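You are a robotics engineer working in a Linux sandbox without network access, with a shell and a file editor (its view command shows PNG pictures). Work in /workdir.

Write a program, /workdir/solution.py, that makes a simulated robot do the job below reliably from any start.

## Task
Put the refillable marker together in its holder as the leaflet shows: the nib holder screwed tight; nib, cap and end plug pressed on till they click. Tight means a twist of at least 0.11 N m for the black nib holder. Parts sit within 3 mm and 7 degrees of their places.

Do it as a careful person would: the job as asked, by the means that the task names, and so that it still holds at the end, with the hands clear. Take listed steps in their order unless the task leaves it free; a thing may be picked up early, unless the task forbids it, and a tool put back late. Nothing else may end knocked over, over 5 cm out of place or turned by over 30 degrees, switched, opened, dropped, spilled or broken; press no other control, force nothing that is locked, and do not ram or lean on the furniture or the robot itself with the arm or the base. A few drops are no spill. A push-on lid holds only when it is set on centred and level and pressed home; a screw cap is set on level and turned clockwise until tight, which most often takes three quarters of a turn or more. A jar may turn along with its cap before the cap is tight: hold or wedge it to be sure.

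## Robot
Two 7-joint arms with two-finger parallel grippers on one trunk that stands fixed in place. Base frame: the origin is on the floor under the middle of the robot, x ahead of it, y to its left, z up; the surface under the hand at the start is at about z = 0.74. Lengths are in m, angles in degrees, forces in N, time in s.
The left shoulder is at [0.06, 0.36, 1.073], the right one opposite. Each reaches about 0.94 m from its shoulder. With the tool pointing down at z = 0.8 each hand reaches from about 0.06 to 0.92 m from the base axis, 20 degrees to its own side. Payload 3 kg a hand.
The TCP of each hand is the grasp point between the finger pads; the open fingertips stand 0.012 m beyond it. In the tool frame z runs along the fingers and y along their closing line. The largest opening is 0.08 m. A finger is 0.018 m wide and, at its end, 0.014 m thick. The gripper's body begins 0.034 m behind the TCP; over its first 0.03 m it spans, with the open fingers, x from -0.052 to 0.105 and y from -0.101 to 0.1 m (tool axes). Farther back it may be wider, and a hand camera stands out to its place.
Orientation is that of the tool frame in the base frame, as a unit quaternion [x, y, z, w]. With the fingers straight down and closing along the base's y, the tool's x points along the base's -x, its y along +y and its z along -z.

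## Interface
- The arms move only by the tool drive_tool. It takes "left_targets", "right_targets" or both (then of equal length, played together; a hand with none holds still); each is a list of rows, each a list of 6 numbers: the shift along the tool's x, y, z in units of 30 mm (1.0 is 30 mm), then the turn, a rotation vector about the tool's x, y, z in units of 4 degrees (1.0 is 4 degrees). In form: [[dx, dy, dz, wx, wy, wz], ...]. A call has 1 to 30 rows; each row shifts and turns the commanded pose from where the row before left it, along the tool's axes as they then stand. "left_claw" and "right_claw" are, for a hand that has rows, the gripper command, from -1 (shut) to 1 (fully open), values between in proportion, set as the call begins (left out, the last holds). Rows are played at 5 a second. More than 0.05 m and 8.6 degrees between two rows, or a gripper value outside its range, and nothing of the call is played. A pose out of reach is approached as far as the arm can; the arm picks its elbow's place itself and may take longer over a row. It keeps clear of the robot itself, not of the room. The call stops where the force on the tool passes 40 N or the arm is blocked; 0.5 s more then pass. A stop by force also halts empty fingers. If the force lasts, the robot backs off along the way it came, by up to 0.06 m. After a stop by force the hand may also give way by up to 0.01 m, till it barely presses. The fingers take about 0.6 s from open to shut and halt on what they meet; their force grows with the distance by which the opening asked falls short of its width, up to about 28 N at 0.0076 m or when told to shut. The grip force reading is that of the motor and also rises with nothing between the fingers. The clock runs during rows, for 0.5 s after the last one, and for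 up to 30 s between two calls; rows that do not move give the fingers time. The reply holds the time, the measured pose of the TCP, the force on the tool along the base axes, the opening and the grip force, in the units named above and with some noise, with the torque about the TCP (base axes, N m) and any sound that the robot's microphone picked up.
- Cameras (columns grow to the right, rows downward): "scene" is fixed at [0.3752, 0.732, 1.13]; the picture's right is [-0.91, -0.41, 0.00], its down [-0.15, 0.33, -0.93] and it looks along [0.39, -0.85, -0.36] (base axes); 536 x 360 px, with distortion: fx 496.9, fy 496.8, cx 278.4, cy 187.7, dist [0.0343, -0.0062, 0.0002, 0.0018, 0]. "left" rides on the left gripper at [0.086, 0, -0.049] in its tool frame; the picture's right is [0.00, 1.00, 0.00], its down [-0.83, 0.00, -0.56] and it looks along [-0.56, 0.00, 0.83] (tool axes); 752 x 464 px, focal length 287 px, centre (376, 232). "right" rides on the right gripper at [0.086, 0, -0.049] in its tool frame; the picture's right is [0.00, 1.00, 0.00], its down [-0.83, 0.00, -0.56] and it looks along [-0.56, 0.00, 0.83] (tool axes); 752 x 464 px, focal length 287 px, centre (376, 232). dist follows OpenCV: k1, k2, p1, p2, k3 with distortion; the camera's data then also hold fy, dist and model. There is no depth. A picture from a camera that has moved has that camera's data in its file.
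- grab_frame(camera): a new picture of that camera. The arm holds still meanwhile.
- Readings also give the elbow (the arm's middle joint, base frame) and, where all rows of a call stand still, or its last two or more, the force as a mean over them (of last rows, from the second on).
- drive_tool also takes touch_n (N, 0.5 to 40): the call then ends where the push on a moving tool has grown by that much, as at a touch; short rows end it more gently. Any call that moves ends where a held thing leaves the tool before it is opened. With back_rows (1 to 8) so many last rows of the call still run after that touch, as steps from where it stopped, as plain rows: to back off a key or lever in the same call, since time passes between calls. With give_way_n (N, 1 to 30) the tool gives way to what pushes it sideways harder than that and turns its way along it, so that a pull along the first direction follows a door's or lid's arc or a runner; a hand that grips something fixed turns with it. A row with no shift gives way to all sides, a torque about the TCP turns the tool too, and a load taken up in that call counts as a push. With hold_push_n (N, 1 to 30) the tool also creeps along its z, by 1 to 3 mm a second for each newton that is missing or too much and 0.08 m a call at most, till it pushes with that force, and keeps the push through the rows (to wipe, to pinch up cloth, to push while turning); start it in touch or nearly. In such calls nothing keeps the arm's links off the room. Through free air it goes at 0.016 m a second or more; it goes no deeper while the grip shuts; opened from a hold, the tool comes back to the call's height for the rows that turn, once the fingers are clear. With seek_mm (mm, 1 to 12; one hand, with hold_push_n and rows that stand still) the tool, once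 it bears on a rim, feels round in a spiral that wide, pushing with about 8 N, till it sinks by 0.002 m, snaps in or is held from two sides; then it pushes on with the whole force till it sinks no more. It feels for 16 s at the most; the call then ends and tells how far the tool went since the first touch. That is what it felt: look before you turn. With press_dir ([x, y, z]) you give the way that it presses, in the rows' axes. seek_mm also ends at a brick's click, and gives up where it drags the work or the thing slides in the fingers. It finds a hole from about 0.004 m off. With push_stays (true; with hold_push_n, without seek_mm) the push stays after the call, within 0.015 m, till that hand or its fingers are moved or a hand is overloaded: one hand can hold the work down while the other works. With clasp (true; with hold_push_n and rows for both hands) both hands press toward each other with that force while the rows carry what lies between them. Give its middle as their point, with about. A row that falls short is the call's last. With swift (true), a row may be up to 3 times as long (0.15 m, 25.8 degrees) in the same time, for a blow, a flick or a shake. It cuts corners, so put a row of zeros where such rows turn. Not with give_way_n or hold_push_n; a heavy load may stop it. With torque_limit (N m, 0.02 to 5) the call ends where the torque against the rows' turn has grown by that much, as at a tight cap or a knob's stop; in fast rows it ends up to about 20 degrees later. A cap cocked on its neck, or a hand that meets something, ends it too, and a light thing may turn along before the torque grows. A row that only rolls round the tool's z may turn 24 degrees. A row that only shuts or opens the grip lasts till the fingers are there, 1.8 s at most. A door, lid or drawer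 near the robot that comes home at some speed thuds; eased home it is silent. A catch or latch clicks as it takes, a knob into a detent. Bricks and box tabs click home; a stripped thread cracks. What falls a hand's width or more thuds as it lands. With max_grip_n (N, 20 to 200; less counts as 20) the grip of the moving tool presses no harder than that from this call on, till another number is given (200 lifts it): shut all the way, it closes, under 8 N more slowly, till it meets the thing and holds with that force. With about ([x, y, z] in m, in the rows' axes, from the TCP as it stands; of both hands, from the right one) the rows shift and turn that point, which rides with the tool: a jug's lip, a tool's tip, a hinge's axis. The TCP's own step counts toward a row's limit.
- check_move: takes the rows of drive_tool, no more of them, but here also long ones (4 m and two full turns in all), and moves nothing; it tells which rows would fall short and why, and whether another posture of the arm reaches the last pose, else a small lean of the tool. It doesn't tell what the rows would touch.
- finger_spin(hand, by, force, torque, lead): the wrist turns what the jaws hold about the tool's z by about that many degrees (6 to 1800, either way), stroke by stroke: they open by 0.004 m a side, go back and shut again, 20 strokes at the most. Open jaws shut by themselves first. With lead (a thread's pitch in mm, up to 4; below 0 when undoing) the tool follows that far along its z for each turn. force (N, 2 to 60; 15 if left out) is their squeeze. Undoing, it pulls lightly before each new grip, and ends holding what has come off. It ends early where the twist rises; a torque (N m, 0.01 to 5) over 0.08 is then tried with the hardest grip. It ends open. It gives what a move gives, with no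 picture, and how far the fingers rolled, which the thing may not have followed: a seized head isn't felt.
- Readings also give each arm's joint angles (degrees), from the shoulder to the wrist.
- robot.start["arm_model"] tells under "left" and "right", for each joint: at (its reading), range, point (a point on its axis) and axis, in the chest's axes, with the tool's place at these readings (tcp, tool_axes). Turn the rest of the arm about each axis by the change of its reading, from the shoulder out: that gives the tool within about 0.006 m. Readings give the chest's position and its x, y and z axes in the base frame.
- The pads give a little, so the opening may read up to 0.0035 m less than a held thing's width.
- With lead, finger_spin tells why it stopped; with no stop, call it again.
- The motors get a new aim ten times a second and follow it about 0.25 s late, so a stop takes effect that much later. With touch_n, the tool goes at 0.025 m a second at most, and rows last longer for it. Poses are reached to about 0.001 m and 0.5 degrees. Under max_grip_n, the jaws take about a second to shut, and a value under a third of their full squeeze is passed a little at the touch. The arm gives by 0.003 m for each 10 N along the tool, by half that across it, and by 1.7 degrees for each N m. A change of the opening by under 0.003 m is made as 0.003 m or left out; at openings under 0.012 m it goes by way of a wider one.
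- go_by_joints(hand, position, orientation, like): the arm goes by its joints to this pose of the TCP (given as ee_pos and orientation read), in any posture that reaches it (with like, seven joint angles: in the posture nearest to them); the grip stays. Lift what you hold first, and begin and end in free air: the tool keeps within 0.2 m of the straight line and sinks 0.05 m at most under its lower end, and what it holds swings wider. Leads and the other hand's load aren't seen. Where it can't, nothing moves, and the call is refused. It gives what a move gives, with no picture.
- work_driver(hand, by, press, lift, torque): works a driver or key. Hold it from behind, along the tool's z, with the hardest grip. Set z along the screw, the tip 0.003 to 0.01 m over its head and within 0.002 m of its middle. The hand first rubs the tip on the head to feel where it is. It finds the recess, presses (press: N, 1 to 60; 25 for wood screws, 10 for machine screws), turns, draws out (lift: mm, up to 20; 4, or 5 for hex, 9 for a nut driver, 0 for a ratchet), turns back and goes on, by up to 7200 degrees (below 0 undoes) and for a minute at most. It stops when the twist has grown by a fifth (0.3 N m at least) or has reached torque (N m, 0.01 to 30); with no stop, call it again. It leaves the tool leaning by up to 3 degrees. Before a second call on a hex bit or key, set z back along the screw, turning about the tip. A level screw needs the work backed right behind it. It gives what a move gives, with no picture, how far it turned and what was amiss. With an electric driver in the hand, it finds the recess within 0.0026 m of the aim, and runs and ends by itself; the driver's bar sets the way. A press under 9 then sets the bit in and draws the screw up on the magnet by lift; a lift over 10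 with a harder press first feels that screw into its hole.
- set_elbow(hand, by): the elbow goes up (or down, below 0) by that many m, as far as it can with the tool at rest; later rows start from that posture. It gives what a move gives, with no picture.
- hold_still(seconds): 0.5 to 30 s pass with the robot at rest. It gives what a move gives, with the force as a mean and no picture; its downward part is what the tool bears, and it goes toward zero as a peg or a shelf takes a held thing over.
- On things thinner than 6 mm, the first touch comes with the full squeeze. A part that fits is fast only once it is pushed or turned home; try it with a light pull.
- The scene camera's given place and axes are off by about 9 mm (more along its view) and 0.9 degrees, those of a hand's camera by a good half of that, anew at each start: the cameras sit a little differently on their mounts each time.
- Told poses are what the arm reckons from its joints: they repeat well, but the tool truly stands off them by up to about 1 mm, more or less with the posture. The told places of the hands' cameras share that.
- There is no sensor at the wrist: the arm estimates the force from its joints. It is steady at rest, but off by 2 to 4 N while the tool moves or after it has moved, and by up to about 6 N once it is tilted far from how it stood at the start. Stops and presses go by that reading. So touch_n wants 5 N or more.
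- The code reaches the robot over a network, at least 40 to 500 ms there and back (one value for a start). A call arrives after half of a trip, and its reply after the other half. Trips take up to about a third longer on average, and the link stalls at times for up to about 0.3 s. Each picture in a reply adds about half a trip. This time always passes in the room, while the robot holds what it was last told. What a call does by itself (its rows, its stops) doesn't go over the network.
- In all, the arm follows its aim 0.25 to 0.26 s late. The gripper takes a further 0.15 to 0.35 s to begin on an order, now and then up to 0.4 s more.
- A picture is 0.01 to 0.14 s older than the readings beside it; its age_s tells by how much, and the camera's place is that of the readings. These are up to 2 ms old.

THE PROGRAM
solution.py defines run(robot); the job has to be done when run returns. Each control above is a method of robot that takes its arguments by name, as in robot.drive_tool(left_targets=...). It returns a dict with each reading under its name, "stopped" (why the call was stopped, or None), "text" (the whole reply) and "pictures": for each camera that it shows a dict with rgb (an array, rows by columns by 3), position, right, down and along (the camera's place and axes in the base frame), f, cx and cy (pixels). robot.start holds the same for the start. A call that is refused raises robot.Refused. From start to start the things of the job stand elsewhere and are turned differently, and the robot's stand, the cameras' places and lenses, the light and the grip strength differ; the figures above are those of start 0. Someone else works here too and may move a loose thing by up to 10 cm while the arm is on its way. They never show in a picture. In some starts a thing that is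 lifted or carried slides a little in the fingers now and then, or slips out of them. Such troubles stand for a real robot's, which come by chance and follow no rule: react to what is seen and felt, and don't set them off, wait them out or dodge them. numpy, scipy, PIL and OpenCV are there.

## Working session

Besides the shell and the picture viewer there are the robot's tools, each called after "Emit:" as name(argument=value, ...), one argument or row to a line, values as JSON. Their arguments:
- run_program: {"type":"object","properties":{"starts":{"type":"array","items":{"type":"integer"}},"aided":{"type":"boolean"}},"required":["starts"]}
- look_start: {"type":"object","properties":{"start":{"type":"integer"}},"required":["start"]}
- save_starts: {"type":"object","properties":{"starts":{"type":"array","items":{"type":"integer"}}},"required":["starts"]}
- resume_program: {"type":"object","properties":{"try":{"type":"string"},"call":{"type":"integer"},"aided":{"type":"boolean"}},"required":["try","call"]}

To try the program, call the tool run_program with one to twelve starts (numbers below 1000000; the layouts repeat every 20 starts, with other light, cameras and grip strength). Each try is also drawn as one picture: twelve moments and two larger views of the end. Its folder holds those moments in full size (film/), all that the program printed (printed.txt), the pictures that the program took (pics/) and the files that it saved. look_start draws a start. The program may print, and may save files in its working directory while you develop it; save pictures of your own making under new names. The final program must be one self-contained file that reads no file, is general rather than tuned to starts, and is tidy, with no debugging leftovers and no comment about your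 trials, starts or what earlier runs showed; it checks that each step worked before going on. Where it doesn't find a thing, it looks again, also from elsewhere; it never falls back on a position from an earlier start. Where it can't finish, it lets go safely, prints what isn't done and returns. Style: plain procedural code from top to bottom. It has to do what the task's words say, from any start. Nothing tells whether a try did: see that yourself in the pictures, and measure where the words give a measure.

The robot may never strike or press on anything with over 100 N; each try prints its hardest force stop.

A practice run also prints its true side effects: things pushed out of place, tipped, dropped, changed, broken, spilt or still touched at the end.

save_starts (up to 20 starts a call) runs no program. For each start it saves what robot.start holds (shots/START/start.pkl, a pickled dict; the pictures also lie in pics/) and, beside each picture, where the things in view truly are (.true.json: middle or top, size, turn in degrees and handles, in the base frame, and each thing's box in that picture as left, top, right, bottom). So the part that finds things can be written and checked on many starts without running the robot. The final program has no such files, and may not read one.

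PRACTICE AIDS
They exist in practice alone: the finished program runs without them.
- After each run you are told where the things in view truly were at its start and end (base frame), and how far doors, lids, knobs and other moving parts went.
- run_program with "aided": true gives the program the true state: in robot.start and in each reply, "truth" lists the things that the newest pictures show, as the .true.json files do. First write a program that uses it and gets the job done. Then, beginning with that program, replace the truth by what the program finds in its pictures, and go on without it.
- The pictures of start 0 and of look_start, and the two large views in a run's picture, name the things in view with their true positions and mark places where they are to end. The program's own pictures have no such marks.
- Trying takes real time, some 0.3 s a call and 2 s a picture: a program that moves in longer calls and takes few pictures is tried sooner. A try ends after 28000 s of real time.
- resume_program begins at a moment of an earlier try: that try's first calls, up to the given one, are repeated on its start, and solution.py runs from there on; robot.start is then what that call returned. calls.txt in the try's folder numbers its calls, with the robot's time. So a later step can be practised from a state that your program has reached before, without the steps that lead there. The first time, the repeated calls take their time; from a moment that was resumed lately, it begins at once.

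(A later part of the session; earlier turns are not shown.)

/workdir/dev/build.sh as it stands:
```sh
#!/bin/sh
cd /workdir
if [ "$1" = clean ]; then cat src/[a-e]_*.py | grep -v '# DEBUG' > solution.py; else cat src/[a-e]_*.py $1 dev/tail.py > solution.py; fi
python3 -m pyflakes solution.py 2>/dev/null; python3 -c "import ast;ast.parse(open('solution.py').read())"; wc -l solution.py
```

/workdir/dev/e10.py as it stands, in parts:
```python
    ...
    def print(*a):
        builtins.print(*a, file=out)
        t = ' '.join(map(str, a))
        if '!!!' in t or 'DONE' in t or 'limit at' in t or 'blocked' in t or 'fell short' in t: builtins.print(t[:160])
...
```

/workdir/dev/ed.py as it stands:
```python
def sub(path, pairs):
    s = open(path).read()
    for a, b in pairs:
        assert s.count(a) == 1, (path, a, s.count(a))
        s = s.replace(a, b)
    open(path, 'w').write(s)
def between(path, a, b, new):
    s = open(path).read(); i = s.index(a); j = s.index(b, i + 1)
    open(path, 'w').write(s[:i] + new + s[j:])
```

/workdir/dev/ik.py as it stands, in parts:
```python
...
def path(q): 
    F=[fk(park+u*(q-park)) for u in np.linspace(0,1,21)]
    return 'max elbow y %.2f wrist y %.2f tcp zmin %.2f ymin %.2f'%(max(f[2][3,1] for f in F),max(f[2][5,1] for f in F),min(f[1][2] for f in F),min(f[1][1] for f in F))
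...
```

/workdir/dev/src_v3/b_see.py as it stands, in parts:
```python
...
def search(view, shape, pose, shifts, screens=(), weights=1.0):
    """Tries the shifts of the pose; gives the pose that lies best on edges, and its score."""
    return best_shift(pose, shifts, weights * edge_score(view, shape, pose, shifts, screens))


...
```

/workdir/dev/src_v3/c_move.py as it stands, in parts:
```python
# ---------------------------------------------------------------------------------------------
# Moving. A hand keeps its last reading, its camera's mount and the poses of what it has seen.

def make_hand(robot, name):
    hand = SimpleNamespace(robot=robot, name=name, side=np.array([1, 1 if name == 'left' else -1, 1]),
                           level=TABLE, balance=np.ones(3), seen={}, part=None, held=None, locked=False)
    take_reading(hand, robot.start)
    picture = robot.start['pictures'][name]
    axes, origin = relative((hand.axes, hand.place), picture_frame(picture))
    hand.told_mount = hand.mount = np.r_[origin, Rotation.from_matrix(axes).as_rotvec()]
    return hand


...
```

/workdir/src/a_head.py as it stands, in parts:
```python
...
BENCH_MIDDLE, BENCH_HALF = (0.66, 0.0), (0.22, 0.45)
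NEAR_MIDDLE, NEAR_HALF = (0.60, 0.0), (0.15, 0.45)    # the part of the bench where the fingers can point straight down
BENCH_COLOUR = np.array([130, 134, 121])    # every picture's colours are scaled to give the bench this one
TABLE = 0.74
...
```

Emit:
run_program(
  starts=[377,378,379,385],
  aided=true,
)

```text
start 377: the program ran to its end; ended at 647 s after 527 calls; force stops 0; side effects: none; picture: runs/039_start377/film.png
truly, at the start (base frame, m): steel marker holder middle [0.742, 0.141, 0.764], turned 15.0 degrees; marker barrel middle [0.727, 0.371, 0.797], turned -98.0 degrees; teal ink cartridge middle [0.717, 0.295, 0.799], turned -98.0 degrees; teal collar middle [0.645, 0.343, 0.754], turned -98.0 degrees; black nib holder middle [0.732, -0.029, 0.766], turned -96.0 degrees; felt nib middle [0.653, -0.021, 0.764], turned -96.0 degrees; white marker cap middle [0.725, -0.105, 0.775], turned -96.0 degrees; teal end plug middle [0.645, -0.096, 0.754], turned -96.0 degrees; nib tray middle [0.689, -0.063, 0.75], turned -96.0 degrees; barrel tray middle [0.682, 0.338, 0.753], turned -98.0 degrees
truly, at the end (base frame, m): steel marker holder middle [0.742, 0.141, 0.764], turned 15.0 degrees; marker barrel middle [0.741, 0.141, 0.814], turned -165.0 degrees; teal ink cartridge middle [0.741, 0.141, 0.828], turned -116.0 degrees; teal collar middle [0.742, 0.141, 0.851], turned -121.0 degrees; black nib holder middle [0.741, 0.141, 0.876], turned -54.0 degrees; felt nib middle [0.741, 0.141, 0.9], turned -58.0 degrees; white marker cap middle [0.741, 0.141, 0.901], turned -69.0 degrees; teal end plug middle [0.741, 0.141, 0.933], turned -62.0 degrees; barrel tray middle [0.683, 0.338, 0.753], turned -97.0 degrees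; nib tray middle [0.689, -0.063, 0.75], turned -96.0 degrees
Trying again: the barrel slipped out of the fingers.
Trying again: the cartridge slipped out of the fingers.
Trying again: the collar slipped out of the fingers.
Trying again: the nib holder slipped out of the fingers.
Trying again: the nib slipped out of the fingers.
Trying again: the cap slipped out of the fingers.
Trying again: the end plug slipped out of the fingers.
The marker is put together.
{'elbow': 0.37, 'pick_up': 14, 'choose_grip': 14, 'clear': 5.0, 'seek': 7}

start 378: the program ran to its end; ended at 653 s after 473 calls; force stops 0; side effects: none; picture: runs/039_start378/film.png
truly, at the start (base frame, m): steel marker holder middle [0.716, 0.022, 0.764], turned -3.0 degrees; marker barrel middle [0.729, 0.248, 0.797], turned -90.0 degrees; teal ink cartridge middle [0.729, 0.172, 0.799], turned -90.0 degrees; teal collar middle [0.651, 0.21, 0.754], turned -90.0 degrees; black nib holder middle [0.733, -0.127, 0.766], turned -97.0 degrees; felt nib middle [0.653, -0.117, 0.764], turned -97.0 degrees; white marker cap middle [0.723, -0.203, 0.775], turned -97.0 degrees; teal end plug middle [0.644, -0.192, 0.754], turned -97.0 degrees; barrel tray middle [0.689, 0.21, 0.753], turned -90.0 degrees; nib tray middle [0.688, -0.16, 0.75], turned -97.0 degrees
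truly, at the end (base frame, m): steel marker holder middle [0.716, 0.022, 0.764], turned -3.0 degrees; marker barrel middle [0.715, 0.022, 0.814], turned -63.0 degrees; teal ink cartridge middle [0.715, 0.022, 0.828], turned -107.0 degrees; teal collar middle [0.716, 0.023, 0.851], turned -90.0 degrees; black nib holder middle [0.715, 0.022, 0.876], turned -80.0 degrees; felt nib middle [0.715, 0.022, 0.9], turned -54.0 degrees; white marker cap middle [0.715, 0.022, 0.901], turned -76.0 degrees; teal end plug middle [0.715, 0.022, 0.933], turned -73.0 degrees; barrel tray middle [0.689, 0.211, 0.753], turned -90.0 degrees; nib tray middle [0.688, -0.16, 0.75], turned -97.0 degrees
Trying again: the barrel slipped out of the fingers.
Trying again: the cartridge slipped out of the fingers.
Trying again: the collar slipped out of the fingers.
Trying again: the nib holder slipped out of the fingers.
Trying again: the nib slipped out of the fingers.
Trying again: the cap slipped out of the fingers.
Trying again: the end plug slipped out of the fingers.
The marker is put together.
{'elbow': 0.36, 'pick_up': 14, 'choose_grip': 14, 'clear': 5.0, 'seek': 7, 'check_grip': 23, 'lower_in': 8}

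start 379: the program ran to its end; ended at 776 s after 453 calls; force stops 0; side effects: none; picture: runs/039_start379/film.png
truly, at the start (base frame, m): steel marker holder middle [0.591, 0.043, 0.764], turned 140.0 degrees; marker barrel middle [0.679, 0.265, 0.797], turned -100.0 degrees; teal ink cartridge middle [0.666, 0.191, 0.799], turned -100.0 degrees; teal collar middle [0.596, 0.242, 0.754], turned -100.0 degrees; black nib holder middle [0.684, -0.146, 0.766], turned -91.0 degrees; felt nib middle [0.604, -0.146, 0.764], turned -91.0 degrees; white marker cap middle [0.684, -0.222, 0.775], turned -91.0 degrees; teal end plug middle [0.604, -0.222, 0.754], turned -91.0 degrees; nib tray middle [0.644, -0.184, 0.75], turned -91.0 degrees; barrel tray middle [0.633, 0.235, 0.753], turned -100.0 degrees; marker leaflet middle [0.868, 0.043, 0.873], turned -87.0 degrees
truly, at the end (base frame, m): steel marker holder middle [0.591, 0.043, 0.764], turned 140.0 degrees; marker barrel middle [0.591, 0.043, 0.814], turned -160.0 degrees; teal ink cartridge middle [0.59, 0.043, 0.828], turned -122.0 degrees; teal collar middle [0.591, 0.043, 0.851], turned -120.0 degrees; black nib holder middle [0.591, 0.043, 0.876], turned -67.0 degrees; felt nib middle [0.591, 0.043, 0.9], turned -45.0 degrees; white marker cap middle [0.591, 0.043, 0.901], turned -64.0 degrees; teal end plug middle [0.591, 0.043, 0.933], turned -63.0 degrees; barrel tray middle [0.633, 0.234, 0.753], turned -100.0 degrees; nib tray middle [0.644, -0.185, 0.75], turned -90.0 degrees
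Trying again: the barrel slipped out of the fingers.
Trying again: the cartridge slipped out of the fingers.
Trying again: the collar slipped out of the fingers.
Trying again: the nib holder slipped out of the fingers.
Trying again: the nib slipped out of the fingers.
Trying again: the cap slipped out of the fingers.
Trying again: the end plug slipped out of the fingers.
The marker is put together.
{'elbow': 0.36, 'pick_up': 14, 'choose_grip': 14, 'clear': 5.0, 'seek': 7, 'check_grip': 25, 'lower_in': 9}

start 385: the program ran to its end; ended at 855 s after 518 calls; force stops 0; side effects: none; picture: runs/039_start385/film.png
truly, at the start (base frame, m): steel marker holder middle [0.782, -0.037, 0.764], turned -101.0 degrees; marker barrel middle [0.763, 0.224, 0.797], turned -69.0 degrees; teal ink cartridge middle [0.79, 0.153, 0.799], turned -69.0 degrees; teal collar middle [0.704, 0.161, 0.754], turned -69.0 degrees; black nib holder middle [0.779, -0.182, 0.766], turned -90.0 degrees; felt nib middle [0.699, -0.182, 0.764], turned -90.0 degrees; white marker cap middle [0.779, -0.258, 0.775], turned -90.0 degrees; teal end plug middle [0.699, -0.258, 0.754], turned -90.0 degrees; barrel tray middle [0.739, 0.175, 0.753], turned -69.0 degrees; nib tray middle [0.739, -0.22, 0.75], turned -90.0 degrees; marker leaflet middle [0.981, -0.019, 0.873], turned -95.0 degrees
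truly, at the end (base frame, m): steel marker holder middle [0.782, -0.037, 0.764], turned -101.0 degrees; marker barrel middle [0.782, -0.037, 0.814], turned -102.0 degrees; teal ink cartridge middle [0.782, -0.036, 0.828], turned -88.0 degrees; teal collar middle [0.782, -0.037, 0.851], turned -94.0 degrees; black nib holder middle [0.782, -0.037, 0.876], turned -81.0 degrees; felt nib middle [0.782, -0.037, 0.9], turned -65.0 degrees; white marker cap middle [0.782, -0.037, 0.901], turned -66.0 degrees; teal end plug middle [0.782, -0.037, 0.933], turned -98.0 degrees; nib tray middle [0.74, -0.219, 0.75], turned -90.0 degrees; barrel tray middle [0.739, 0.176, 0.753], turned -70.0 degrees
Trying again: the barrel slipped out of the fingers.
Trying again: the cartridge slipped out of the fingers.
Trying again: the collar slipped out of the fingers.
Trying again: the nib holder slipped out of the fingers.
Trying again: the nib slipped out of the fingers.
Trying again: the cap slipped out of the fingers.
Trying again: the end plug slipped out of the fingers.
solution.py:577: UserWarning: Gimbal lock detected. Setting third angle to zero since it is not possible to uniquely determine all angles.
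  drive(hand, [[0] * 6], max_grip_n=force, **{hand.name + '_claw': opening / 0.04 - 1})
solution.py:587: UserWarning: Gimbal lock detected. Setting third angle to zero since it is not possible to uniquely determine all angles.
  return all(drive(hand, rows[first:first + 30], **options) for first in range(0, count, 30))
The marker is put together.
{'elbow': 0.39, 'pick_up': 14, 'choose_grip': 14, 'clear': 5.0, 'seek': 7, 'stand_up': 1}
```

```bash
cd /workdir && python3 - <<'E'
import glob,re,collections
cnt=collections.defaultdict(collections.Counter); ex=[]
for f in sorted(glob.glob('runs/02[2-3]*/full.txt')+glob.glob('runs/03[289]*/full.txt')):
    L=open(f).read()
    for blk in re.split(r'\n(?=> fit_part)',L)[1:]:
        name=re.match(r'> fit_part . ([a-z ]+) \.\.',blk)[1]
        n=blk.count('> lower_in'); p=blk.count('> press_with_f'); s=blk.count('> screw_tight')
        cnt[name][(n,p,s)]+=1
        if n>1 or p or s>1: ex.append((f.split('/')[1],name,n,p,s))
for k,v in cnt.items(): print(k,dict(v))
print(ex)
E
grep -n "stand_up\|hand_over\|look_closely" runs/039_start385/full.txt | cut -c1-200
```

```text
barrel {(1, 0, 0): 22}
cartridge {(1, 0, 0): 22}
collar {(1, 0, 0): 22}
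nib holder {(1, 0, 1): 19, (2, 0, 1): 2, (3, 0, 1): 1}
nib {(1, 0, 0): 22}
cap {(1, 0, 0): 21, (0, 0, 0): 1}
end plug {(1, 0, 0): 18, (4, 0, 0): 1, (2, 0, 0): 2}
[('022_start323', 'end plug', 4, 0, 0), ('022_start327', 'end plug', 2, 0, 0), ('032_start367', 'end plug', 2, 0, 0), ('038_start371', 'nib holder', 2, 0, 1), ('039_start378', 'nib holder', 2, 0, 1), ('039_start379', 'nib holder', 3, 0, 1)]
826:      > look_closely r end plug [749.7, -254.2, 747.4] ..
837:      < look_closely [748.7, -254.1, 758.2] [0.0, 176.0, 30.0] 
838:      > stand_up r end plug [748.7, -254.1, 758.2] [0.0, 176.0, 30.0] ..
850:        > hand_over r l
882:      < stand_up [641.9, -36.7, 758.8] 
883:      > look_closely r end plug [641.9, -36.7, 758.8] ..
895:      < look_closely [642.2, -36.6, 739.7] [0.2, 0.1, 30.0] 
```

```bash
cd /workdir && python3 - <<'E'
import re
for r,name in (('039_start379','nib holder'),('038_start371','nib holder'),('032_start367','end plug')):
    L=open(f'runs/{r}/full.txt').read()
    for blk in re.split(r'\n(?=> fit_part)',L)[1:]:
        if blk.startswith(f'> fit_part r {name} ..'):
            lines=blk.split('\n'); i=[k for k,l in enumerate(lines) if '> line_up' in l][0]; j=[k for k,l in enumerate(lines) if '> leave_in' in l][0]
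            print('==',r)
            for l in lines[i:j]:
                if re.search(r'> (check_grip|spot|locate_along|settle|press)|picture *$',l): continue
                print(re.sub(r' Mz \S+| op \S+ \S+','',l)[:170])
E
```

```text
== 039_start379
  > line_up r .. [-1.5, 0.0]
    207 t335 r [683.6, -147.3, 939.9] [-0.0, -0.3, 10.0] F [-0.6, 0.3, -2.4]    {NH 684 -147 908 t0}
    208 t338 r [589.1, 43.0, 939.2] [-0.0, -0.1, 37.2] F [-0.3, -0.7, 0.5]    {NH 589 43 907 t0}
    209 t339 r [589.2, 42.9, 939.1] [-0.0, -0.1, 37.2] F [-0.3, -0.8, 0.3]   
      < locate_along [588.9, 42.9, 907.5] [-0.3, 0.5, 37.2] [(0.78, 0), (0.79, -0.2), (0.79, -0.2)]
    < spot [590.4, 42.7, 740.8] [0.0, 0.0, 140.2] [(0.88, 0.79), (0.49, 0.79)]
    211 t342 r [589.9, 41.8, 923.0] [-0.0, -0.1, 37.2] F [-0.2, 0.0, 0.3]    {NH 590 42 891 t0}
      < locate_along [589.4, 41.8, 891.1] [-0.6, 0.9, 37.2] [(0.77, 0), (0.77, -0.1), (0.77, -0.2)]
    < spot [590.4, 42.7, 740.8] [0.0, 0.0, 140.2] [(0.88, 0.78), (0.88, 0.78)]
      213 t344 r [589.2, 41.2, 922.9] [0.1, 0.4, 37.2] F [0.7, -0.5, 0.7]    {NH 589 41 891 t1}
      214 t346 r [589.5, 42.9, 921.8] [-0.0, -0.1, 37.2] F [0.5, -0.4, -0.3]    {NH 589 43 890 t0}
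      215 t347 r [589.5, 42.6, 922.9] [-0.0, -0.1, 37.2] F [0.2, -0.4, -1.3]    {NH 589 43 891 t0}
  > lower_in r nib holder ..
    216 t349 r [589.5, 43.1, 899.1] [-0.1, -0.2, 37.2] F [-0.2, -0.2, 3.3]    {NH 589 43 867 t0}
      217 t350 r [590.4, 43.0, 899.0] [-0.1, -0.4, 37.2] F [-0.1, -1.2, 9.7]    {barrel 591 43 762 t1} {collar 592 43 847 t1} {NH 590 43 867 t0}
    218 t352 r [589.2, 41.5, 917.4] [0.1, 0.3, 37.7] F [0.7, 0.1, -3.6]    {barrel 591 43 762 t0} {cartridge 590 43 774 t1} {collar 591 43 847 t0} {NH 589 41 885 t1}
  < lower_in False 
  > line_up r .. [1.5, 0.0]
    219 t354 r [591.3, 43.9, 938.9] [0.0, 0.0, 37.2] F [0.2, -1.0, -1.0]    {NH 591 44 907 t0}
      < locate_along [590.8, 44.2, 907.2] [-0.7, 1.0, 37.2] [(0.78, 0), (0.79, -0.1), (0.78, -0.1)]
    < spot [590.0, 43.1, 740.8] [0.0, 0.0, 140.2] [(0.87, 0.78), (0.86, 0.78)]
    221 t356 r [591.3, 44.4, 923.0] [-0.0, -0.1, 37.2] F [0.0, 1.0, -0.2]    {NH 591 45 891 t0}
      222 picture  {NH 591 44 891 t0}
      < locate_along [591.1, 44.5, 891.3] [-0.6, 0.8, 37.2] [(0.78, 0), (0.78, -0.0), (0.78, -0.0)]
    < spot [590.2, 43.0, 740.8] [0.0, 0.0, 140.3] [(0.86, 0.78), (0.47, 0.78)]
  > lower_in r nib holder ..
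    223 t360 r [591.4, 45.0, 899.1] [-0.0, -0.1, 37.2] F [-0.1, -1.0, 4.1]    {NH 591 45 867 t0}
      224 t361 r [592.3, 44.7, 899.0] [-0.1, -0.3, 37.2] F [-0.5, 1.2, 11.1]    {cartridge 591 42 774 t0} {NH 592 44 867 t1}
    225 t363 r [590.4, 43.7, 916.7] [0.1, 0.4, 37.2] F [1.6, 0.2, -0.8]    {cartridge 590 43 774 t1} {NH 590 44 884 t2}
  < lower_in False 
  > line_up r .. [0.0, 0.0]
    226 t364 r [589.8, 43.1, 939.8] [-0.0, -0.1, 37.2] F [-0.4, 0.3, -0.5]    {NH 590 43 907 t1}
      227 picture  {NH 590 43 908 t1}
      < locate_along [589.3, 43.3, 908.8] [-0.6, 0.6, 37.1] [(0.78, 0), (0.8, 0.2), (0.8, 0.2)]
    < spot [590.3, 42.9, 740.8] [0.0, 0.0, 140.0] [(0.88, 0.78), (0.88, 0.78)]
    228 t367 r [590.6, 44.0, 922.6] [0.0, -0.3, 37.2] F [0.9, 0.8, 1.8]    {NH 590 44 890 t1}
      < locate_along [589.8, 43.7, 891.2] [-0.7, 0.7, 37.2] [(0.8, 0), (0.81, 0.1), (0.81, 0.1)]
    < spot [590.1, 43.0, 740.8] [0.0, 0.0, 140.1] [(0.89, 0.78), (0.88, 0.78)]
  > lower_in r nib holder ..
    230 t371 r [590.9, 43.3, 897.2] [-0.0, -0.1, 37.2] F [-1.5, 0.7, 0.6]    {NH 591 43 865 t1}
      231 t372 r [590.6, 44.5, 895.1] [-0.0, -0.1, 37.2] F [0.2, 0.3, 2.0]    {collar 590 43 847 t0} {NH 590 44 863 t1}
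      232 t373 r [591.3, 43.6, 893.2] [0.1, -0.1, 37.2] F [0.4, 0.7, 0.2]    {collar 591 43 847 t0} {NH 591 44 861 t0}
      233 t374 r [591.3, 44.3, 893.0] [-0.1, -0.1, 37.2] F [-0.2, -0.3, 4.1]    {barrel 591 43 762 t1} {collar 591 44 847 t1} {NH 591 44 861 t1}
      234 t376 r [590.8, 43.8, 892.9] [-0.1, -0.4, 37.2] F [0.7, -0.9, 6.8]    {barrel 591 43 762 t0} {collar 590 43 847 t0} {NH 591 44 861 t0}
      235 t377 r [590.9, 44.3, 892.9] [-0.2, -0.3, 37.2] F [0.3, -1.9, 11.0]    {barrel 591 44 762 t1} {collar 591 44 847 t1} {NH 591 44 861 t1}
  < lower_in True 
== 038_start371
  > line_up r .. [0.0, 0.0]
    148 t212 r [728.3, -182.1, 937.7] [-0.0, -0.1, 10.0] F [1.7, -2.6, -1.5]    {NH 729 -182 907 t0}
    149 t214 r [644.5, -40.2, 937.8] [-0.1, 0.0, 28.6] F [2.4, -2.1, -2.4]    {NH 645 -40 907 t0}
      150 picture  {NH 645 -39 908 t0}
      < locate_along [645.3, -39.3, 907.7] [-0.4, 0.8, 28.7] [(0.83, 0), (0.83, 0.1), (0.83, 0.1)]
    < spot [645.1, -39.8, 739.8] [0.0, 0.0, 52.9] [(0.83, 0.78), (0.6, 0.79)]
    151 t216 r [644.8, -39.1, 921.7] [0.1, -0.3, 29.0] F [0.1, -2.4, 0.6]    {NH 646 -39 891 t0}
      152 picture  {NH 646 -40 890 t0}
      < locate_along [645.5, -39.5, 889.9] [0.1, 1.3, 29.1] [(0.73, 0), (0.74, -0.0), (0.74, -0.0)]
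    < spot [644.9, -40.1, 739.8] [0.0, 0.0, 53.0] [(0.81, 0.79), (0.45, 0.8)]
      153 t218 r [644.9, -40.6, 920.0] [-0.2, 0.1, 28.5] F [1.2, -3.5, 0.3]    {NH 646 -41 889 t0}
  > lower_in r nib holder ..
    154 t220 r [645.5, -40.1, 897.8] [-0.1, 0.0, 28.5] F [-0.6, -2.1, 2.2]    {barrel 645 -40 762 t0} {collar 645 -40 847 t0} {NH 646 -40 867 t1}
      155 t221 r [645.2, -40.1, 897.6] [0.1, -0.1, 28.5] F [-0.7, -2.4, 10.9]    {barrel 644 -40 762 t0} {collar 644 -40 847 t0} {NH 646 -40 866 t1}
    156 t223 r [644.3, -41.0, 913.2] [-0.4, 0.4, 28.5] F [0.0, -1.6, -3.8]    {barrel 645 -40 762 t0} {collar 645 -40 847 t0} {NH 644 -41 882 t2}
  < lower_in False 
  > line_up r .. [-1.5, 0.0]
    157 t224 r [642.8, -41.4, 937.9] [0.3, 0.1, 29.0] F [0.8, -1.5, -1.9]    {NH 643 -41 907 t2}
      158 picture  {NH 643 -42 907 t2}
      < locate_along [643.1, -41.6, 907.4] [-0.2, 1.7, 29.1] [(0.78, 0), (0.8, 0.2), (0.8, 0.2)]
    < spot [644.9, -39.9, 739.8] [0.0, 0.0, 53.0] [(0.83, 0.78), (0.56, 0.8)]
    159 t226 r [644.5, -40.9, 920.7] [0.1, -0.1, 28.6] F [0.4, -2.5, -0.6]    {NH 645 -41 890 t2}
      < locate_along [644.2, -40.8, 889.9] [-0.2, 1.4, 28.7] [(0.78, 0), (0.78, 0.2), (0.77, 0.2)]
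    < spot [644.8, -39.9, 739.8] [0.0, 0.0, 52.8] [(0.83, 0.79), (0.52, 0.8)]
      161 t228 r [644.3, -40.8, 920.6] [-0.1, -0.2, 28.6] F [1.5, -2.1, 0.4]   
  > lower_in r nib holder ..
    162 t230 r [644.2, -40.6, 894.3] [-0.1, -0.2, 28.6] F [0.8, -1.4, 0.9]    {barrel 644 -40 762 t0} {NH 645 -41 863 t2}
      163 t231 r [644.2, -40.9, 892.1] [0.0, -0.4, 28.6] F [1.5, -1.8, -0.4]    {collar 645 -41 847 t0} {NH 645 -41 861 t0}
      164 t232 r [644.6, -41.1, 891.8] [0.0, 0.1, 28.6] F [0.2, -1.2, 0.5]    {barrel 645 -41 762 t1} {cartridge 644 -41 774 t1} {collar 645 -41 847 t1} {NH 645 -41 861 t
      165 t233 r [644.1, -40.9, 891.7] [-0.1, -0.1, 28.6] F [1.3, -1.0, 5.9]    {barrel 644 -41 762 t0} {cartridge 644 -41 774 t0} {collar 645 -41 847 t0} {NH 645 -41 861
      166 t234 r [645.0, -40.3, 891.6] [-0.1, 0.1, 28.6] F [-0.3, -1.6, 10.2]    {barrel 645 -40 762 t1} {cartridge 645 -40 774 t1} {collar 645 -40 847 t1} {NH 646 -40 86
  < lower_in True 
== 032_start367
  > line_up r .. [0.0, 0.0]
    351 t547 r [597.5, -208.5, 975.5] [-0.5, -0.2, 10.2] F [-1.7, -0.3, -1.0]    {plug 599 -209 956 t0}
    352 t549 r [694.9, -2.2, 976.5] [-0.1, 0.1, 29.5] F [-1.6, -0.5, -0.5]    {plug 697 -2 957 t0}
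    353 t550 r [695.3, -1.5, 976.3] [0.3, -0.3, 29.2] F [-0.3, -0.7, -0.1]    {plug 697 -1 957 t1}
      354 picture  {plug 697 -1 956 t1}
      < locate_along [695.8, -1.7, 956.7] [-0.0, 0.0, 29.2] [(0.49, 0), (0.51, -0.0), (0.5, -0.0)]
    < spot [694.8, -1.8, 740.4] [0.0, 0.0, 113.2] [(0.68, 0.72), (0.68, 0.72)]
    355 t553 r [693.7, -2.2, 957.0] [-0.1, 0.1, 29.7] F [0.3, -1.0, -1.2]    {plug 695 -2 937 t0}
      356 picture  {plug 696 -2 938 t0}
      < locate_along [694.6, -2.6, 937.9] [-0.0, 0.0, 29.5] [(0.55, 0), (0.55, -0.1), (0.54, -0.0)]
    < spot [694.6, -2.0, 740.4] [0.0, 0.0, 113.2] [(0.7, 0.72), (0.7, 0.72)]
      357 t556 r [694.7, -1.9, 959.2] [0.0, 0.0, 29.5] F [0.4, -1.0, -0.7]    {plug 696 -2 940 t0}
  > lower_in r end plug ..
    358 t558 r [695.1, -1.5, 950.3] [-0.0, -0.1, 29.5] F [0.9, -0.4, 1.5]    {nib 694 -3 882 t0} {plug 697 -2 931 t0}
      359 t559 r [695.4, -2.0, 950.2] [-0.1, -0.3, 29.5] F [0.3, -0.9, 6.6]    {collar 695 -3 847 t0}
      360 t560 r [695.8, -1.6, 950.4] [-0.1, -0.4, 29.5] F [-0.1, -0.8, 10.5]    {nib 695 -3 882 t0} {cap 695 -3 871 t0} {plug 697 -2 931 t1}
    361 t561 r [692.8, -2.6, 952.6] [-0.0, 0.4, 29.0] F [1.3, -0.3, -1.3]    {collar 694 -3 847 t0} {nib 694 -3 883 t0} {cap 694 -3 871 t0} {plug 694 -3 933 t0}
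  < lower_in False 
  > line_up r .. [-1.5, 0.0]
    362 t562 r [693.9, -3.8, 975.3] [0.5, -0.0, 29.9] F [-0.2, 0.8, -1.2]    {plug 696 -3 956 t1}
      363 picture  {plug 695 -3 956 t1}
      < locate_along [694.4, -3.2, 956.2] [-0.0, 0.0, 29.9] [(0.54, 0), (0.52, 0.0), (0.51, 0.0)]
    < spot [694.6, -1.7, 740.4] [0.0, 0.0, 113.1] [(0.7, 0.71), (0.7, 0.71)]
    364 t565 r [693.3, -2.1, 958.4] [-0.1, 0.0, 29.4] F [-0.8, 1.7, 1.0]    {plug 695 -2 939 t0}
      365 picture  {plug 695 -2 938 t0}
      < locate_along [694.1, -2.3, 937.9] [-0.2, -0.1, 29.4] [(0.63, 0), (0.6, -0.1), (0.58, -0.1)]
    < spot [694.6, -1.9, 740.4] [0.0, 0.0, 113.2] [(0.72, 0.73), (0.71, 0.73)]
      366 t568 r [693.8, -3.1, 958.5] [-0.1, 0.0, 29.4] F [0.1, -0.5, -2.1]    {plug 695 -3 939 t0}
      367 t569 r [692.6, -2.5, 958.7] [-0.1, 0.0, 29.4] F [0.9, -0.3, -1.8]    {plug 694 -2 939 t0}
      368 t571 r [693.1, -3.5, 958.5] [-0.1, 0.0, 29.4] F [0.2, 0.0, -1.4]    {plug 695 -3 939 t0}
      369 t572 r [693.3, -2.0, 958.3] [-0.1, 0.0, 29.4] F [0.9, -0.8, 0.4]    {plug 695 -2 939 t0}
      370 t573 r [692.9, -3.6, 959.6] [0.4, -0.1, 29.4] F [0.4, 0.6, -0.2]    {plug 694 -3 940 t1}
      371 t574 r [693.1, -2.5, 958.7] [-0.1, -0.1, 29.4] F [0.6, 0.0, -1.5]    {plug 695 -2 939 t0}
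  > lower_in r end plug ..
    372 t575 r [693.4, -2.7, 948.1] [-0.1, 0.0, 29.4] F [-0.2, -0.1, 0.8]    {collar 695 -3 847 t0} {plug 695 -3 929 t0}
      373 t577 r [693.5, -2.6, 946.8] [-0.1, 0.0, 29.4] F [-0.7, -0.1, 1.0]    {nib 695 -3 882 t0} {cap 695 -3 871 t0} {plug 695 -3 927 t0}
      374 t578 r [692.7, -2.6, 946.5] [-0.1, -0.2, 29.4] F [0.2, 0.6, 5.4]    {collar 694 -3 847 t0} {nib 694 -3 882 t0} {cap 694 -3 871 t0} {plug 694 -3 927 t0}
      375 t579 r [693.2, -2.4, 946.5] [-0.1, -0.2, 29.4] F [0.2, 0.1, 6.8]    {collar 695 -3 847 t0} {NH 694 -2 855 t0} {nib 694 -2 882 t0} {cap 695 -2 871 t0} {plug 695 
      376 t580 r [693.7, -1.8, 946.7] [-0.1, -0.3, 29.4] F [0.0, 0.1, 10.4]    {barrel 694 -3 762 t1} {cartridge 695 -3 774 t1} {collar 695 -2 847 t1} {NH 695 -2 855 t1} 
      377 t581 r [693.2, -2.4, 945.4] [-0.1, -0.3, 29.4] F [-0.4, -0.8, 12.3]  snap  {barrel 694 -3 762 t0} {cartridge 694 -3 774 t0} {collar 695 -3 847 t0} {NH 695 -2 85
  < lower_in True 
```

```bash
cd /workdir && python3 - <<'E'
import sys; sys.path.insert(0,'dev')
from ed import *
sub('src/a_head.py', [("""NEAR_MIDDLE, NEAR_HALF = (0.60, 0.0), (0.15, 0.45)    # the part of the bench where the fingers can point straight down
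""", """NEAR_MIDDLE, NEAR_HALF = (0.60, 0.0), (0.15, 0.45)    # where the fingers can point straight down
""")])
sub('src/c_move.py', [("""# Moving. A hand keeps its last reading, its camera's mount and the poses of what it has seen.
""", """# Moving. Besides its last reading and its last view, a hand keeps:
#   mount, balance, level: its camera's mount and colour gains, and the table's height as it sees it
#   seen: the poses of things, by name
#   part, lean, resting: the part that it took last, how the tool leant, and the tool's pose to put it down
#   held: that part's frame in the tool, or None once it is let go
#   locked: whether the part has clicked or come tight
"""),
("""    hand = SimpleNamespace(robot=robot, name=name, side=np.array([1, 1 if name == 'left' else -1, 1]),
                           level=TABLE, balance=np.ones(3), seen={}, part=None, held=None, locked=False)
""", """    hand = SimpleNamespace(robot=robot, name=name, side=np.array([1, 1 if name == 'left' else -1, 1]),
                           balance=np.ones(3), level=TABLE, seen={},
                           part=None, lean=0.0, resting=None, held=None, locked=False)
""")])
E
dev/build.sh clean; awk 'length>120 {print FILENAME": "FNR": "length}' solution.py; grep -n -i "debug\|truth\|start [0-9]\|open(\|pickle\|trial" solution.py; python3 - <<'E'
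import ast,re
src=open('/workdir/solution.py').read(); t=ast.parse(src)
names=[n.name for n in t.body if isinstance(n,(ast.FunctionDef,ast.ClassDef))]+[x.id for n in t.body if isinstance(n,ast.Assign) for tg in n.targets for x in ast.walk(tg) if isinstance(x,ast.Name)]
print('unused:',[n for n in names if len(re.findall(r'\b'+n+r'\b',src))<2])
E
grep -n -B3 -A3 '^# ------' solution.py | head -90; cp solution.py dev/clean_v4.py; rm -rf dev/src_v4; cp -r src dev/src_v4
```

```text
1150 solution.py
unused: ['run']
13-from scipy.optimize import least_squares
14-from scipy.spatial.transform import Rotation
15-
16:# ---------------------------------------------------------------------------------------------
17-# The things. Shapes are in mm, about an upright axis, from the foot; 0 sides means round.
18-#   pieces: solids (sides, from z, to z, radius there, radius here)
19-#   rings:  edges (sides, z, radius, which half shows: 1 the far one, -1 the near one, 0 all)
--
122-    """The held part has left the fingers."""
123-
124-
125:# ---------------------------------------------------------------------------------------------
126-# Geometry. A frame is (axes, origin). A pose is (x, y, z, tilt about x, tilt about y, yaw).
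127-
128-def turn(rotvec):
--
253-                                            for side in ([1, 1, 1], [1, -1, 1]) for a, b in PAD_EDGES])
254-
255-
256:# ---------------------------------------------------------------------------------------------
257-# Pictures. A mount is the camera's place and rotation vector in the tool's frame.
258-
259-def picture_frame(picture):
--
537-
538-
539-
540:# ---------------------------------------------------------------------------------------------
541-# Moving. Besides its last reading and its last view, a hand keeps:
542-#   mount, balance, level: its camera's mount and colour gains, and the table's height as it sees it
543-#   seen: the poses of things, by name
--
681-    return angle + period * np.round((wanted - angle) / period)
682-
683-
684:# ---------------------------------------------------------------------------------------------
685-# Finding things. `done` lists the parts that are in the holder.
686-
687-def look(hand):
--
768-        hand.held = relative(hand.view.tool, frame_of(pose))
769-
770-
771:# ---------------------------------------------------------------------------------------------
772-# Taking a part from where it stands.
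773-
774-def room(hand, part, done, place, axes):
--
861-    let_go(hand)
862-
863-
864:# ---------------------------------------------------------------------------------------------
865-# Getting back a part that is not where it was.
866-
867-def look_closely(hand, part, middle, done):
--
972-    raise NotDone(f"the {part['name']} was not found standing")
973-
974-
975:# ---------------------------------------------------------------------------------------------
976-# Putting a part into the marker.
977-
978-def aim(hand, foot, part_yaw):
```

```bash
cd /workdir && python3 - <<'E'
s=open('src/c_move.py').read()
open('src/c_move.py','w').write(s.lstrip('\n'))
E
dev/build.sh clean; python3 -c "
import re;s=open('/workdir/solution.py').read();print('triple blanks',len(re.findall(r'\n{4,}',s)))"; cp solution.py dev/clean_v4.py; rm -rf dev/src_v4; cp -r src dev/src_v4; md5sum solution.py
```

```text
1149 solution.py
triple blanks 0
13d31fc167d280a6bcca559dee6e4f9f  solution.py
```

Emit:
run_program(
  starts=[410,411,412,413,414,415,416,417,418,419],
)

```text
start 410: the program ran to its end; ended at 442 s after 325 calls; force stops 0; side effects: none; picture: runs/040_start410/film.png
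truly, at the start (base frame, m): steel marker holder middle [0.697, 0.062, 0.764], turned 14.0 degrees; marker barrel middle [0.675, 0.323, 0.797], turned -95.0 degrees; teal ink cartridge middle [0.667, 0.248, 0.799], turned -95.0 degrees; teal collar middle [0.593, 0.293, 0.754], turned -95.0 degrees; black nib holder middle [0.678, -0.084, 0.766], turned -94.0 degrees; felt nib middle [0.598, -0.078, 0.764], turned -94.0 degrees; white marker cap middle [0.673, -0.159, 0.775], turned -94.0 degrees; teal end plug middle [0.593, -0.154, 0.754], turned -94.0 degrees; nib tray middle [0.635, -0.119, 0.75], turned -94.0 degrees; barrel tray middle [0.631, 0.289, 0.753], turned -95.0 degrees; marker leaflet middle [0.885, 0.113, 0.873], turned -86.0 degrees
truly, at the end (base frame, m): steel marker holder middle [0.697, 0.062, 0.764], turned 14.0 degrees; marker barrel middle [0.697, 0.062, 0.814], turned -166.0 degrees; teal ink cartridge middle [0.697, 0.063, 0.828], turned -107.0 degrees; teal collar middle [0.697, 0.062, 0.851], turned -127.0 degrees; black nib holder middle [0.697, 0.062, 0.876], turned -74.0 degrees; felt nib middle [0.697, 0.062, 0.9], turned -69.0 degrees; white marker cap middle [0.697, 0.062, 0.901], turned -67.0 degrees; teal end plug middle [0.697, 0.062, 0.933], turned -70.0 degrees; barrel tray middle [0.63, 0.291, 0.753], turned -95.0 degrees; nib tray middle [0.635, -0.119, 0.75], turned -94.0 degrees
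The marker is put together.

start 411: the program ran to its end; ended at 434 s after 321 calls; force stops 0; side effects: none; picture: runs/040_start411/film.png
truly, at the start (base frame, m): steel marker holder middle [0.644, -0.04, 0.764], turned 53.0 degrees; marker barrel middle [0.727, 0.195, 0.797], turned -86.0 degrees; teal ink cartridge middle [0.733, 0.119, 0.799], turned -86.0 degrees; teal collar middle [0.652, 0.152, 0.754], turned -86.0 degrees; black nib holder middle [0.729, -0.182, 0.766], turned -90.0 degrees; felt nib middle [0.649, -0.182, 0.764], turned -90.0 degrees; white marker cap middle [0.729, -0.258, 0.775], turned -90.0 degrees; teal end plug middle [0.649, -0.258, 0.754], turned -90.0 degrees; nib tray middle [0.689, -0.22, 0.75], turned -90.0 degrees; barrel tray middle [0.69, 0.154, 0.753], turned -86.0 degrees
truly, at the end (base frame, m): steel marker holder middle [0.644, -0.04, 0.764], turned 53.0 degrees; marker barrel middle [0.644, -0.04, 0.814], turned -69.0 degrees; teal ink cartridge middle [0.645, -0.04, 0.828], turned -113.0 degrees; teal collar middle [0.644, -0.04, 0.851], turned -118.0 degrees; black nib holder middle [0.644, -0.04, 0.876], turned -76.0 degrees; felt nib middle [0.644, -0.04, 0.9], turned -62.0 degrees; white marker cap middle [0.644, -0.04, 0.901], turned -62.0 degrees; teal end plug middle [0.644, -0.04, 0.933], turned -61.0 degrees; nib tray middle [0.688, -0.22, 0.75], turned -90.0 degrees; barrel tray middle [0.69, 0.154, 0.753], turned -86.0 degrees
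The marker is put together.

start 412: the program ran to its end; ended at 460 s after 342 calls; force stops 0; side effects: none; picture: runs/040_start412/film.png
truly, at the start (base frame, m): steel marker holder middle [0.665, -0.101, 0.764], turned 171.0 degrees; marker barrel middle [0.73, 0.166, 0.797], turned -92.0 degrees; teal ink cartridge middle [0.728, 0.09, 0.799], turned -92.0 degrees; teal collar middle [0.651, 0.131, 0.754], turned -92.0 degrees; black nib holder middle [0.73, -0.232, 0.766], turned -95.0 degrees; felt nib middle [0.651, -0.225, 0.764], turned -95.0 degrees; white marker cap middle [0.724, -0.308, 0.775], turned -95.0 degrees; teal end plug middle [0.644, -0.3, 0.754], turned -95.0 degrees; barrel tray middle [0.689, 0.13, 0.753], turned -92.0 degrees; nib tray middle [0.687, -0.266, 0.75], turned -95.0 degrees
truly, at the end (base frame, m): steel marker holder middle [0.665, -0.101, 0.764], turned 171.0 degrees; marker barrel middle [0.665, -0.101, 0.814], turned -70.0 degrees; teal ink cartridge middle [0.665, -0.101, 0.828], turned -121.0 degrees; teal collar middle [0.665, -0.101, 0.851], turned -125.0 degrees; black nib holder middle [0.665, -0.101, 0.876], turned -78.0 degrees; felt nib middle [0.665, -0.101, 0.9], turned -72.0 degrees; white marker cap middle [0.665, -0.101, 0.901], turned -73.0 degrees; teal end plug middle [0.665, -0.101, 0.933], turned -73.0 degrees; nib tray middle [0.687, -0.266, 0.75], turned -95.0 degrees; barrel tray middle [0.689, 0.129, 0.753], turned -92.0 degrees
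The marker is put together.

start 413: the program ran to its end; ended at 450 s after 342 calls; force stops 0; side effects: none; picture: runs/040_start413/film.png
truly, at the start (base frame, m): steel marker holder middle [0.58, 0.015, 0.764], turned -164.0 degrees; marker barrel middle [0.674, 0.249, 0.797], turned -92.0 degrees; teal ink cartridge middle [0.672, 0.173, 0.799], turned -92.0 degrees; teal collar middle [0.595, 0.213, 0.754], turned -92.0 degrees; black nib holder middle [0.679, -0.132, 0.766], turned -90.0 degrees; felt nib middle [0.599, -0.132, 0.764], turned -90.0 degrees; white marker cap middle [0.679, -0.208, 0.775], turned -90.0 degrees; teal end plug middle [0.599, -0.208, 0.754], turned -90.0 degrees; nib tray middle [0.639, -0.17, 0.75], turned -90.0 degrees; barrel tray middle [0.633, 0.212, 0.753], turned -92.0 degrees; marker leaflet middle [0.885, -0.027, 0.873], turned -80.0 degrees
truly, at the end (base frame, m): steel marker holder middle [0.58, 0.015, 0.764], turned -164.0 degrees; marker barrel middle [0.58, 0.015, 0.814], turned -105.0 degrees; teal ink cartridge middle [0.58, 0.016, 0.828], turned -116.0 degrees; teal collar middle [0.58, 0.016, 0.851], turned -117.0 degrees; black nib holder middle [0.58, 0.015, 0.876], turned -70.0 degrees; felt nib middle [0.58, 0.015, 0.9], turned -54.0 degrees; white marker cap middle [0.58, 0.015, 0.901], turned -64.0 degrees; teal end plug middle [0.58, 0.015, 0.933], turned -64.0 degrees; barrel tray middle [0.633, 0.212, 0.753], turned -92.0 degrees; nib tray middle [0.639, -0.17, 0.75], turned -90.0 degrees
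The marker is put together.

start 414: the program ran to its end; ended at 456 s after 330 calls; force stops 0; side effects: none; picture: runs/040_start414/film.png
truly, at the start (base frame, m): steel marker holder middle [0.696, -0.025, 0.764], turned -167.0 degrees; marker barrel middle [0.673, 0.22, 0.797], turned -83.0 degrees; teal ink cartridge middle [0.682, 0.145, 0.799], turned -83.0 degrees; teal collar middle [0.6, 0.173, 0.754], turned -83.0 degrees; black nib holder middle [0.679, -0.182, 0.766], turned -90.0 degrees; felt nib middle [0.599, -0.182, 0.764], turned -90.0 degrees; white marker cap middle [0.679, -0.258, 0.775], turned -90.0 degrees; teal end plug middle [0.599, -0.258, 0.754], turned -90.0 degrees; barrel tray middle [0.638, 0.178, 0.753], turned -83.0 degrees; nib tray middle [0.639, -0.22, 0.75], turned -90.0 degrees; marker leaflet middle [0.904, 0.003, 0.873], turned -95.0 degrees
truly, at the end (base frame, m): steel marker holder middle [0.696, -0.025, 0.764], turned -167.0 degrees; marker barrel middle [0.696, -0.025, 0.814], turned -108.0 degrees; teal ink cartridge middle [0.696, -0.025, 0.828], turned -106.0 degrees; teal collar middle [0.696, -0.025, 0.851], turned -107.0 degrees; black nib holder middle [0.696, -0.025, 0.876], turned -78.0 degrees; felt nib middle [0.696, -0.025, 0.9], turned -33.0 degrees; white marker cap middle [0.696, -0.025, 0.901], turned -62.0 degrees; teal end plug middle [0.696, -0.025, 0.933], turned -72.0 degrees; nib tray middle [0.639, -0.22, 0.75], turned -90.0 degrees; barrel tray middle [0.638, 0.177, 0.753], turned -83.0 degrees
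The marker is put together.

start 415: the program ran to its end; ended at 501 s after 342 calls; force stops 0; side effects: none; picture: runs/040_start415/film.png
truly, at the start (base frame, m): steel marker holder middle [0.699, 0.039, 0.764], turned -134.0 degrees; marker barrel middle [0.729, 0.248, 0.797], turned -90.0 degrees; teal ink cartridge middle [0.729, 0.172, 0.799], turned -90.0 degrees; teal collar middle [0.651, 0.21, 0.754], turned -90.0 degrees; black nib holder middle [0.729, -0.132, 0.766], turned -90.0 degrees; felt nib middle [0.649, -0.132, 0.764], turned -90.0 degrees; white marker cap middle [0.729, -0.208, 0.775], turned -90.0 degrees; teal end plug middle [0.649, -0.208, 0.754], turned -90.0 degrees; barrel tray middle [0.689, 0.21, 0.753], turned -90.0 degrees; nib tray middle [0.689, -0.17, 0.75], turned -90.0 degrees; marker leaflet middle [0.968, 0.111, 0.873], turned -94.0 degrees
truly, at the end (base frame, m): steel marker holder middle [0.699, 0.039, 0.764], turned -134.0 degrees; marker barrel middle [0.699, 0.039, 0.814], turned -75.0 degrees; teal ink cartridge middle [0.699, 0.039, 0.828], turned -108.0 degrees; teal collar middle [0.7, 0.039, 0.851], turned -110.0 degrees; black nib holder middle [0.699, 0.039, 0.876], turned -72.0 degrees; felt nib middle [0.699, 0.039, 0.9], turned -58.0 degrees; white marker cap middle [0.699, 0.039, 0.901], turned -69.0 degrees; teal end plug middle [0.699, 0.039, 0.933], turned -69.0 degrees; barrel tray middle [0.689, 0.211, 0.753], turned -90.0 degrees; nib tray middle [0.689, -0.17, 0.75], turned -90.0 degrees
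The marker is put together.

start 416: the program ran to its end; ended at 548 s after 362 calls; force stops 1, the hardest at 47 N; side effects: none; picture: runs/040_start416/film.png
truly, at the start (base frame, m): steel marker holder middle [0.664, 0.028, 0.764], turned -156.0 degrees; marker barrel middle [0.68, 0.274, 0.797], turned -89.0 degrees; teal ink cartridge middle [0.681, 0.198, 0.799], turned -89.0 degrees; teal collar middle [0.603, 0.235, 0.754], turned -89.0 degrees; black nib holder middle [0.679, -0.132, 0.766], turned -90.0 degrees; felt nib middle [0.599, -0.132, 0.764], turned -90.0 degrees; white marker cap middle [0.679, -0.208, 0.775], turned -90.0 degrees; teal end plug middle [0.599, -0.208, 0.754], turned -90.0 degrees; barrel tray middle [0.641, 0.235, 0.753], turned -89.0 degrees; nib tray middle [0.639, -0.17, 0.75], turned -90.0 degrees
truly, at the end (base frame, m): steel marker holder middle [0.664, 0.028, 0.764], turned -156.0 degrees; marker barrel middle [0.664, 0.028, 0.814], turned -96.0 degrees; teal ink cartridge middle [0.664, 0.028, 0.828], turned -108.0 degrees; teal collar middle [0.664, 0.028, 0.851], turned -106.0 degrees; black nib holder middle [0.664, 0.028, 0.876], turned -72.0 degrees; felt nib middle [0.664, 0.028, 0.9], turned -56.0 degrees; white marker cap middle [0.664, 0.028, 0.901], turned -68.0 degrees; teal end plug middle [0.664, 0.028, 0.933], turned -68.0 degrees; barrel tray middle [0.641, 0.236, 0.753], turned -90.0 degrees; nib tray middle [0.639, -0.17, 0.75], turned -91.0 degrees
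The marker is put together.

start 417: the program ran to its end; ended at 644 s after 369 calls; force stops 0; side effects: none; picture: runs/040_start417/film.png
truly, at the start (base frame, m): steel marker holder middle [0.741, 0.141, 0.764], turned 15.0 degrees; marker barrel middle [0.727, 0.371, 0.797], turned -98.0 degrees; teal ink cartridge middle [0.717, 0.295, 0.799], turned -98.0 degrees; teal collar middle [0.645, 0.343, 0.754], turned -98.0 degrees; black nib holder middle [0.732, -0.029, 0.766], turned -96.0 degrees; felt nib middle [0.653, -0.02, 0.764], turned -96.0 degrees; white marker cap middle [0.725, -0.104, 0.775], turned -96.0 degrees; teal end plug middle [0.645, -0.096, 0.754], turned -96.0 degrees; nib tray middle [0.689, -0.062, 0.75], turned -96.0 degrees; barrel tray middle [0.682, 0.338, 0.753], turned -98.0 degrees
truly, at the end (base frame, m): steel marker holder middle [0.741, 0.141, 0.764], turned 15.0 degrees; marker barrel middle [0.741, 0.141, 0.814], turned -166.0 degrees; teal ink cartridge middle [0.741, 0.141, 0.828], turned -117.0 degrees; teal collar middle [0.742, 0.141, 0.851], turned -121.0 degrees; black nib holder middle [0.741, 0.141, 0.876], turned -56.0 degrees; felt nib middle [0.741, 0.141, 0.9], turned -69.0 degrees; white marker cap middle [0.741, 0.141, 0.901], turned -68.0 degrees; teal end plug middle [0.741, 0.141, 0.933], turned -65.0 degrees; barrel tray middle [0.682, 0.338, 0.753], turned -97.0 degrees; nib tray middle [0.689, -0.062, 0.75], turned -96.0 degrees
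The marker is put together.

start 418: the program ran to its end; ended at 438 s after 337 calls; force stops 0; side effects: none; picture: runs/040_start418/film.png
truly, at the start (base frame, m): steel marker holder middle [0.716, 0.023, 0.764], turned -3.0 degrees; marker barrel middle [0.729, 0.248, 0.797], turned -90.0 degrees; teal ink cartridge middle [0.729, 0.172, 0.799], turned -90.0 degrees; teal collar middle [0.651, 0.21, 0.754], turned -90.0 degrees; black nib holder middle [0.733, -0.127, 0.766], turned -97.0 degrees; felt nib middle [0.653, -0.117, 0.764], turned -97.0 degrees; white marker cap middle [0.723, -0.202, 0.775], turned -97.0 degrees; teal end plug middle [0.644, -0.192, 0.754], turned -97.0 degrees; nib tray middle [0.688, -0.16, 0.75], turned -97.0 degrees; barrel tray middle [0.689, 0.21, 0.753], turned -90.0 degrees
truly, at the end (base frame, m): steel marker holder middle [0.716, 0.023, 0.764], turned -3.0 degrees; marker barrel middle [0.716, 0.023, 0.814], turned -64.0 degrees; teal ink cartridge middle [0.716, 0.023, 0.828], turned -109.0 degrees; teal collar middle [0.716, 0.023, 0.851], turned -109.0 degrees; black nib holder middle [0.716, 0.023, 0.876], turned -82.0 degrees; felt nib middle [0.716, 0.023, 0.9], turned -57.0 degrees; white marker cap middle [0.716, 0.023, 0.901], turned -76.0 degrees; teal end plug middle [0.716, 0.023, 0.933], turned -77.0 degrees; barrel tray middle [0.689, 0.209, 0.753], turned -90.0 degrees; nib tray middle [0.688, -0.16, 0.75], turned -97.0 degrees
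The marker is put together.

start 419: the program ran to its end; ended at 479 s after 334 calls; force stops 0; side effects: none; picture: runs/040_start419/film.png
truly, at the start (base frame, m): steel marker holder middle [0.591, 0.043, 0.764], turned 140.0 degrees; marker barrel middle [0.679, 0.265, 0.797], turned -100.0 degrees; teal ink cartridge middle [0.666, 0.19, 0.799], turned -100.0 degrees; teal collar middle [0.596, 0.242, 0.754], turned -100.0 degrees; black nib holder middle [0.684, -0.147, 0.766], turned -91.0 degrees; felt nib middle [0.604, -0.146, 0.764], turned -91.0 degrees; white marker cap middle [0.684, -0.223, 0.775], turned -91.0 degrees; teal end plug middle [0.604, -0.222, 0.754], turned -91.0 degrees; nib tray middle [0.644, -0.184, 0.75], turned -91.0 degrees; barrel tray middle [0.633, 0.235, 0.753], turned -100.0 degrees; marker leaflet middle [0.868, 0.043, 0.873], turned -87.0 degrees
truly, at the end (base frame, m): steel marker holder middle [0.591, 0.043, 0.764], turned 140.0 degrees; marker barrel middle [0.591, 0.043, 0.814], turned -162.0 degrees; teal ink cartridge middle [0.59, 0.043, 0.828], turned -123.0 degrees; teal collar middle [0.591, 0.043, 0.851], turned -125.0 degrees; black nib holder middle [0.591, 0.043, 0.876], turned -69.0 degrees; felt nib middle [0.591, 0.043, 0.9], turned -55.0 degrees; white marker cap middle [0.591, 0.043, 0.901], turned -64.0 degrees; teal end plug middle [0.591, 0.043, 0.933], turned -64.0 degrees; barrel tray middle [0.633, 0.235, 0.753], turned -100.0 degrees; nib tray middle [0.644, -0.184, 0.75], turned -91.0 degrees
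The marker is put together.
```

```bash
cd /workdir && ls runs/040_start416 runs/040_start416/film; head -5 runs/040_start416/calls.txt | cut -c1-300; grep -n -i "limit\|passed\|stop" runs/040_start416/calls.txt | cut -c1-300 | head -30; ls runs/040_start416/pics | wc -l
```

```text
runs/040_start416:
calls.txt
film
film.png
pics
printed.txt
solution.py

runs/040_start416/film:
00_0s.png
01_24s.png
02_51s.png
03_85s.png
04_107s.png
05_137s.png
06_171s.png
07_217s.png
08_271s.png
09_378s.png
10_468s.png
11_548s.png
1 1.6 s drive_tool
2 2.6 s drive_tool
3 4.8 s drive_tool
4 5.0 s grab_frame
5 6.2 s drive_tool
148
```

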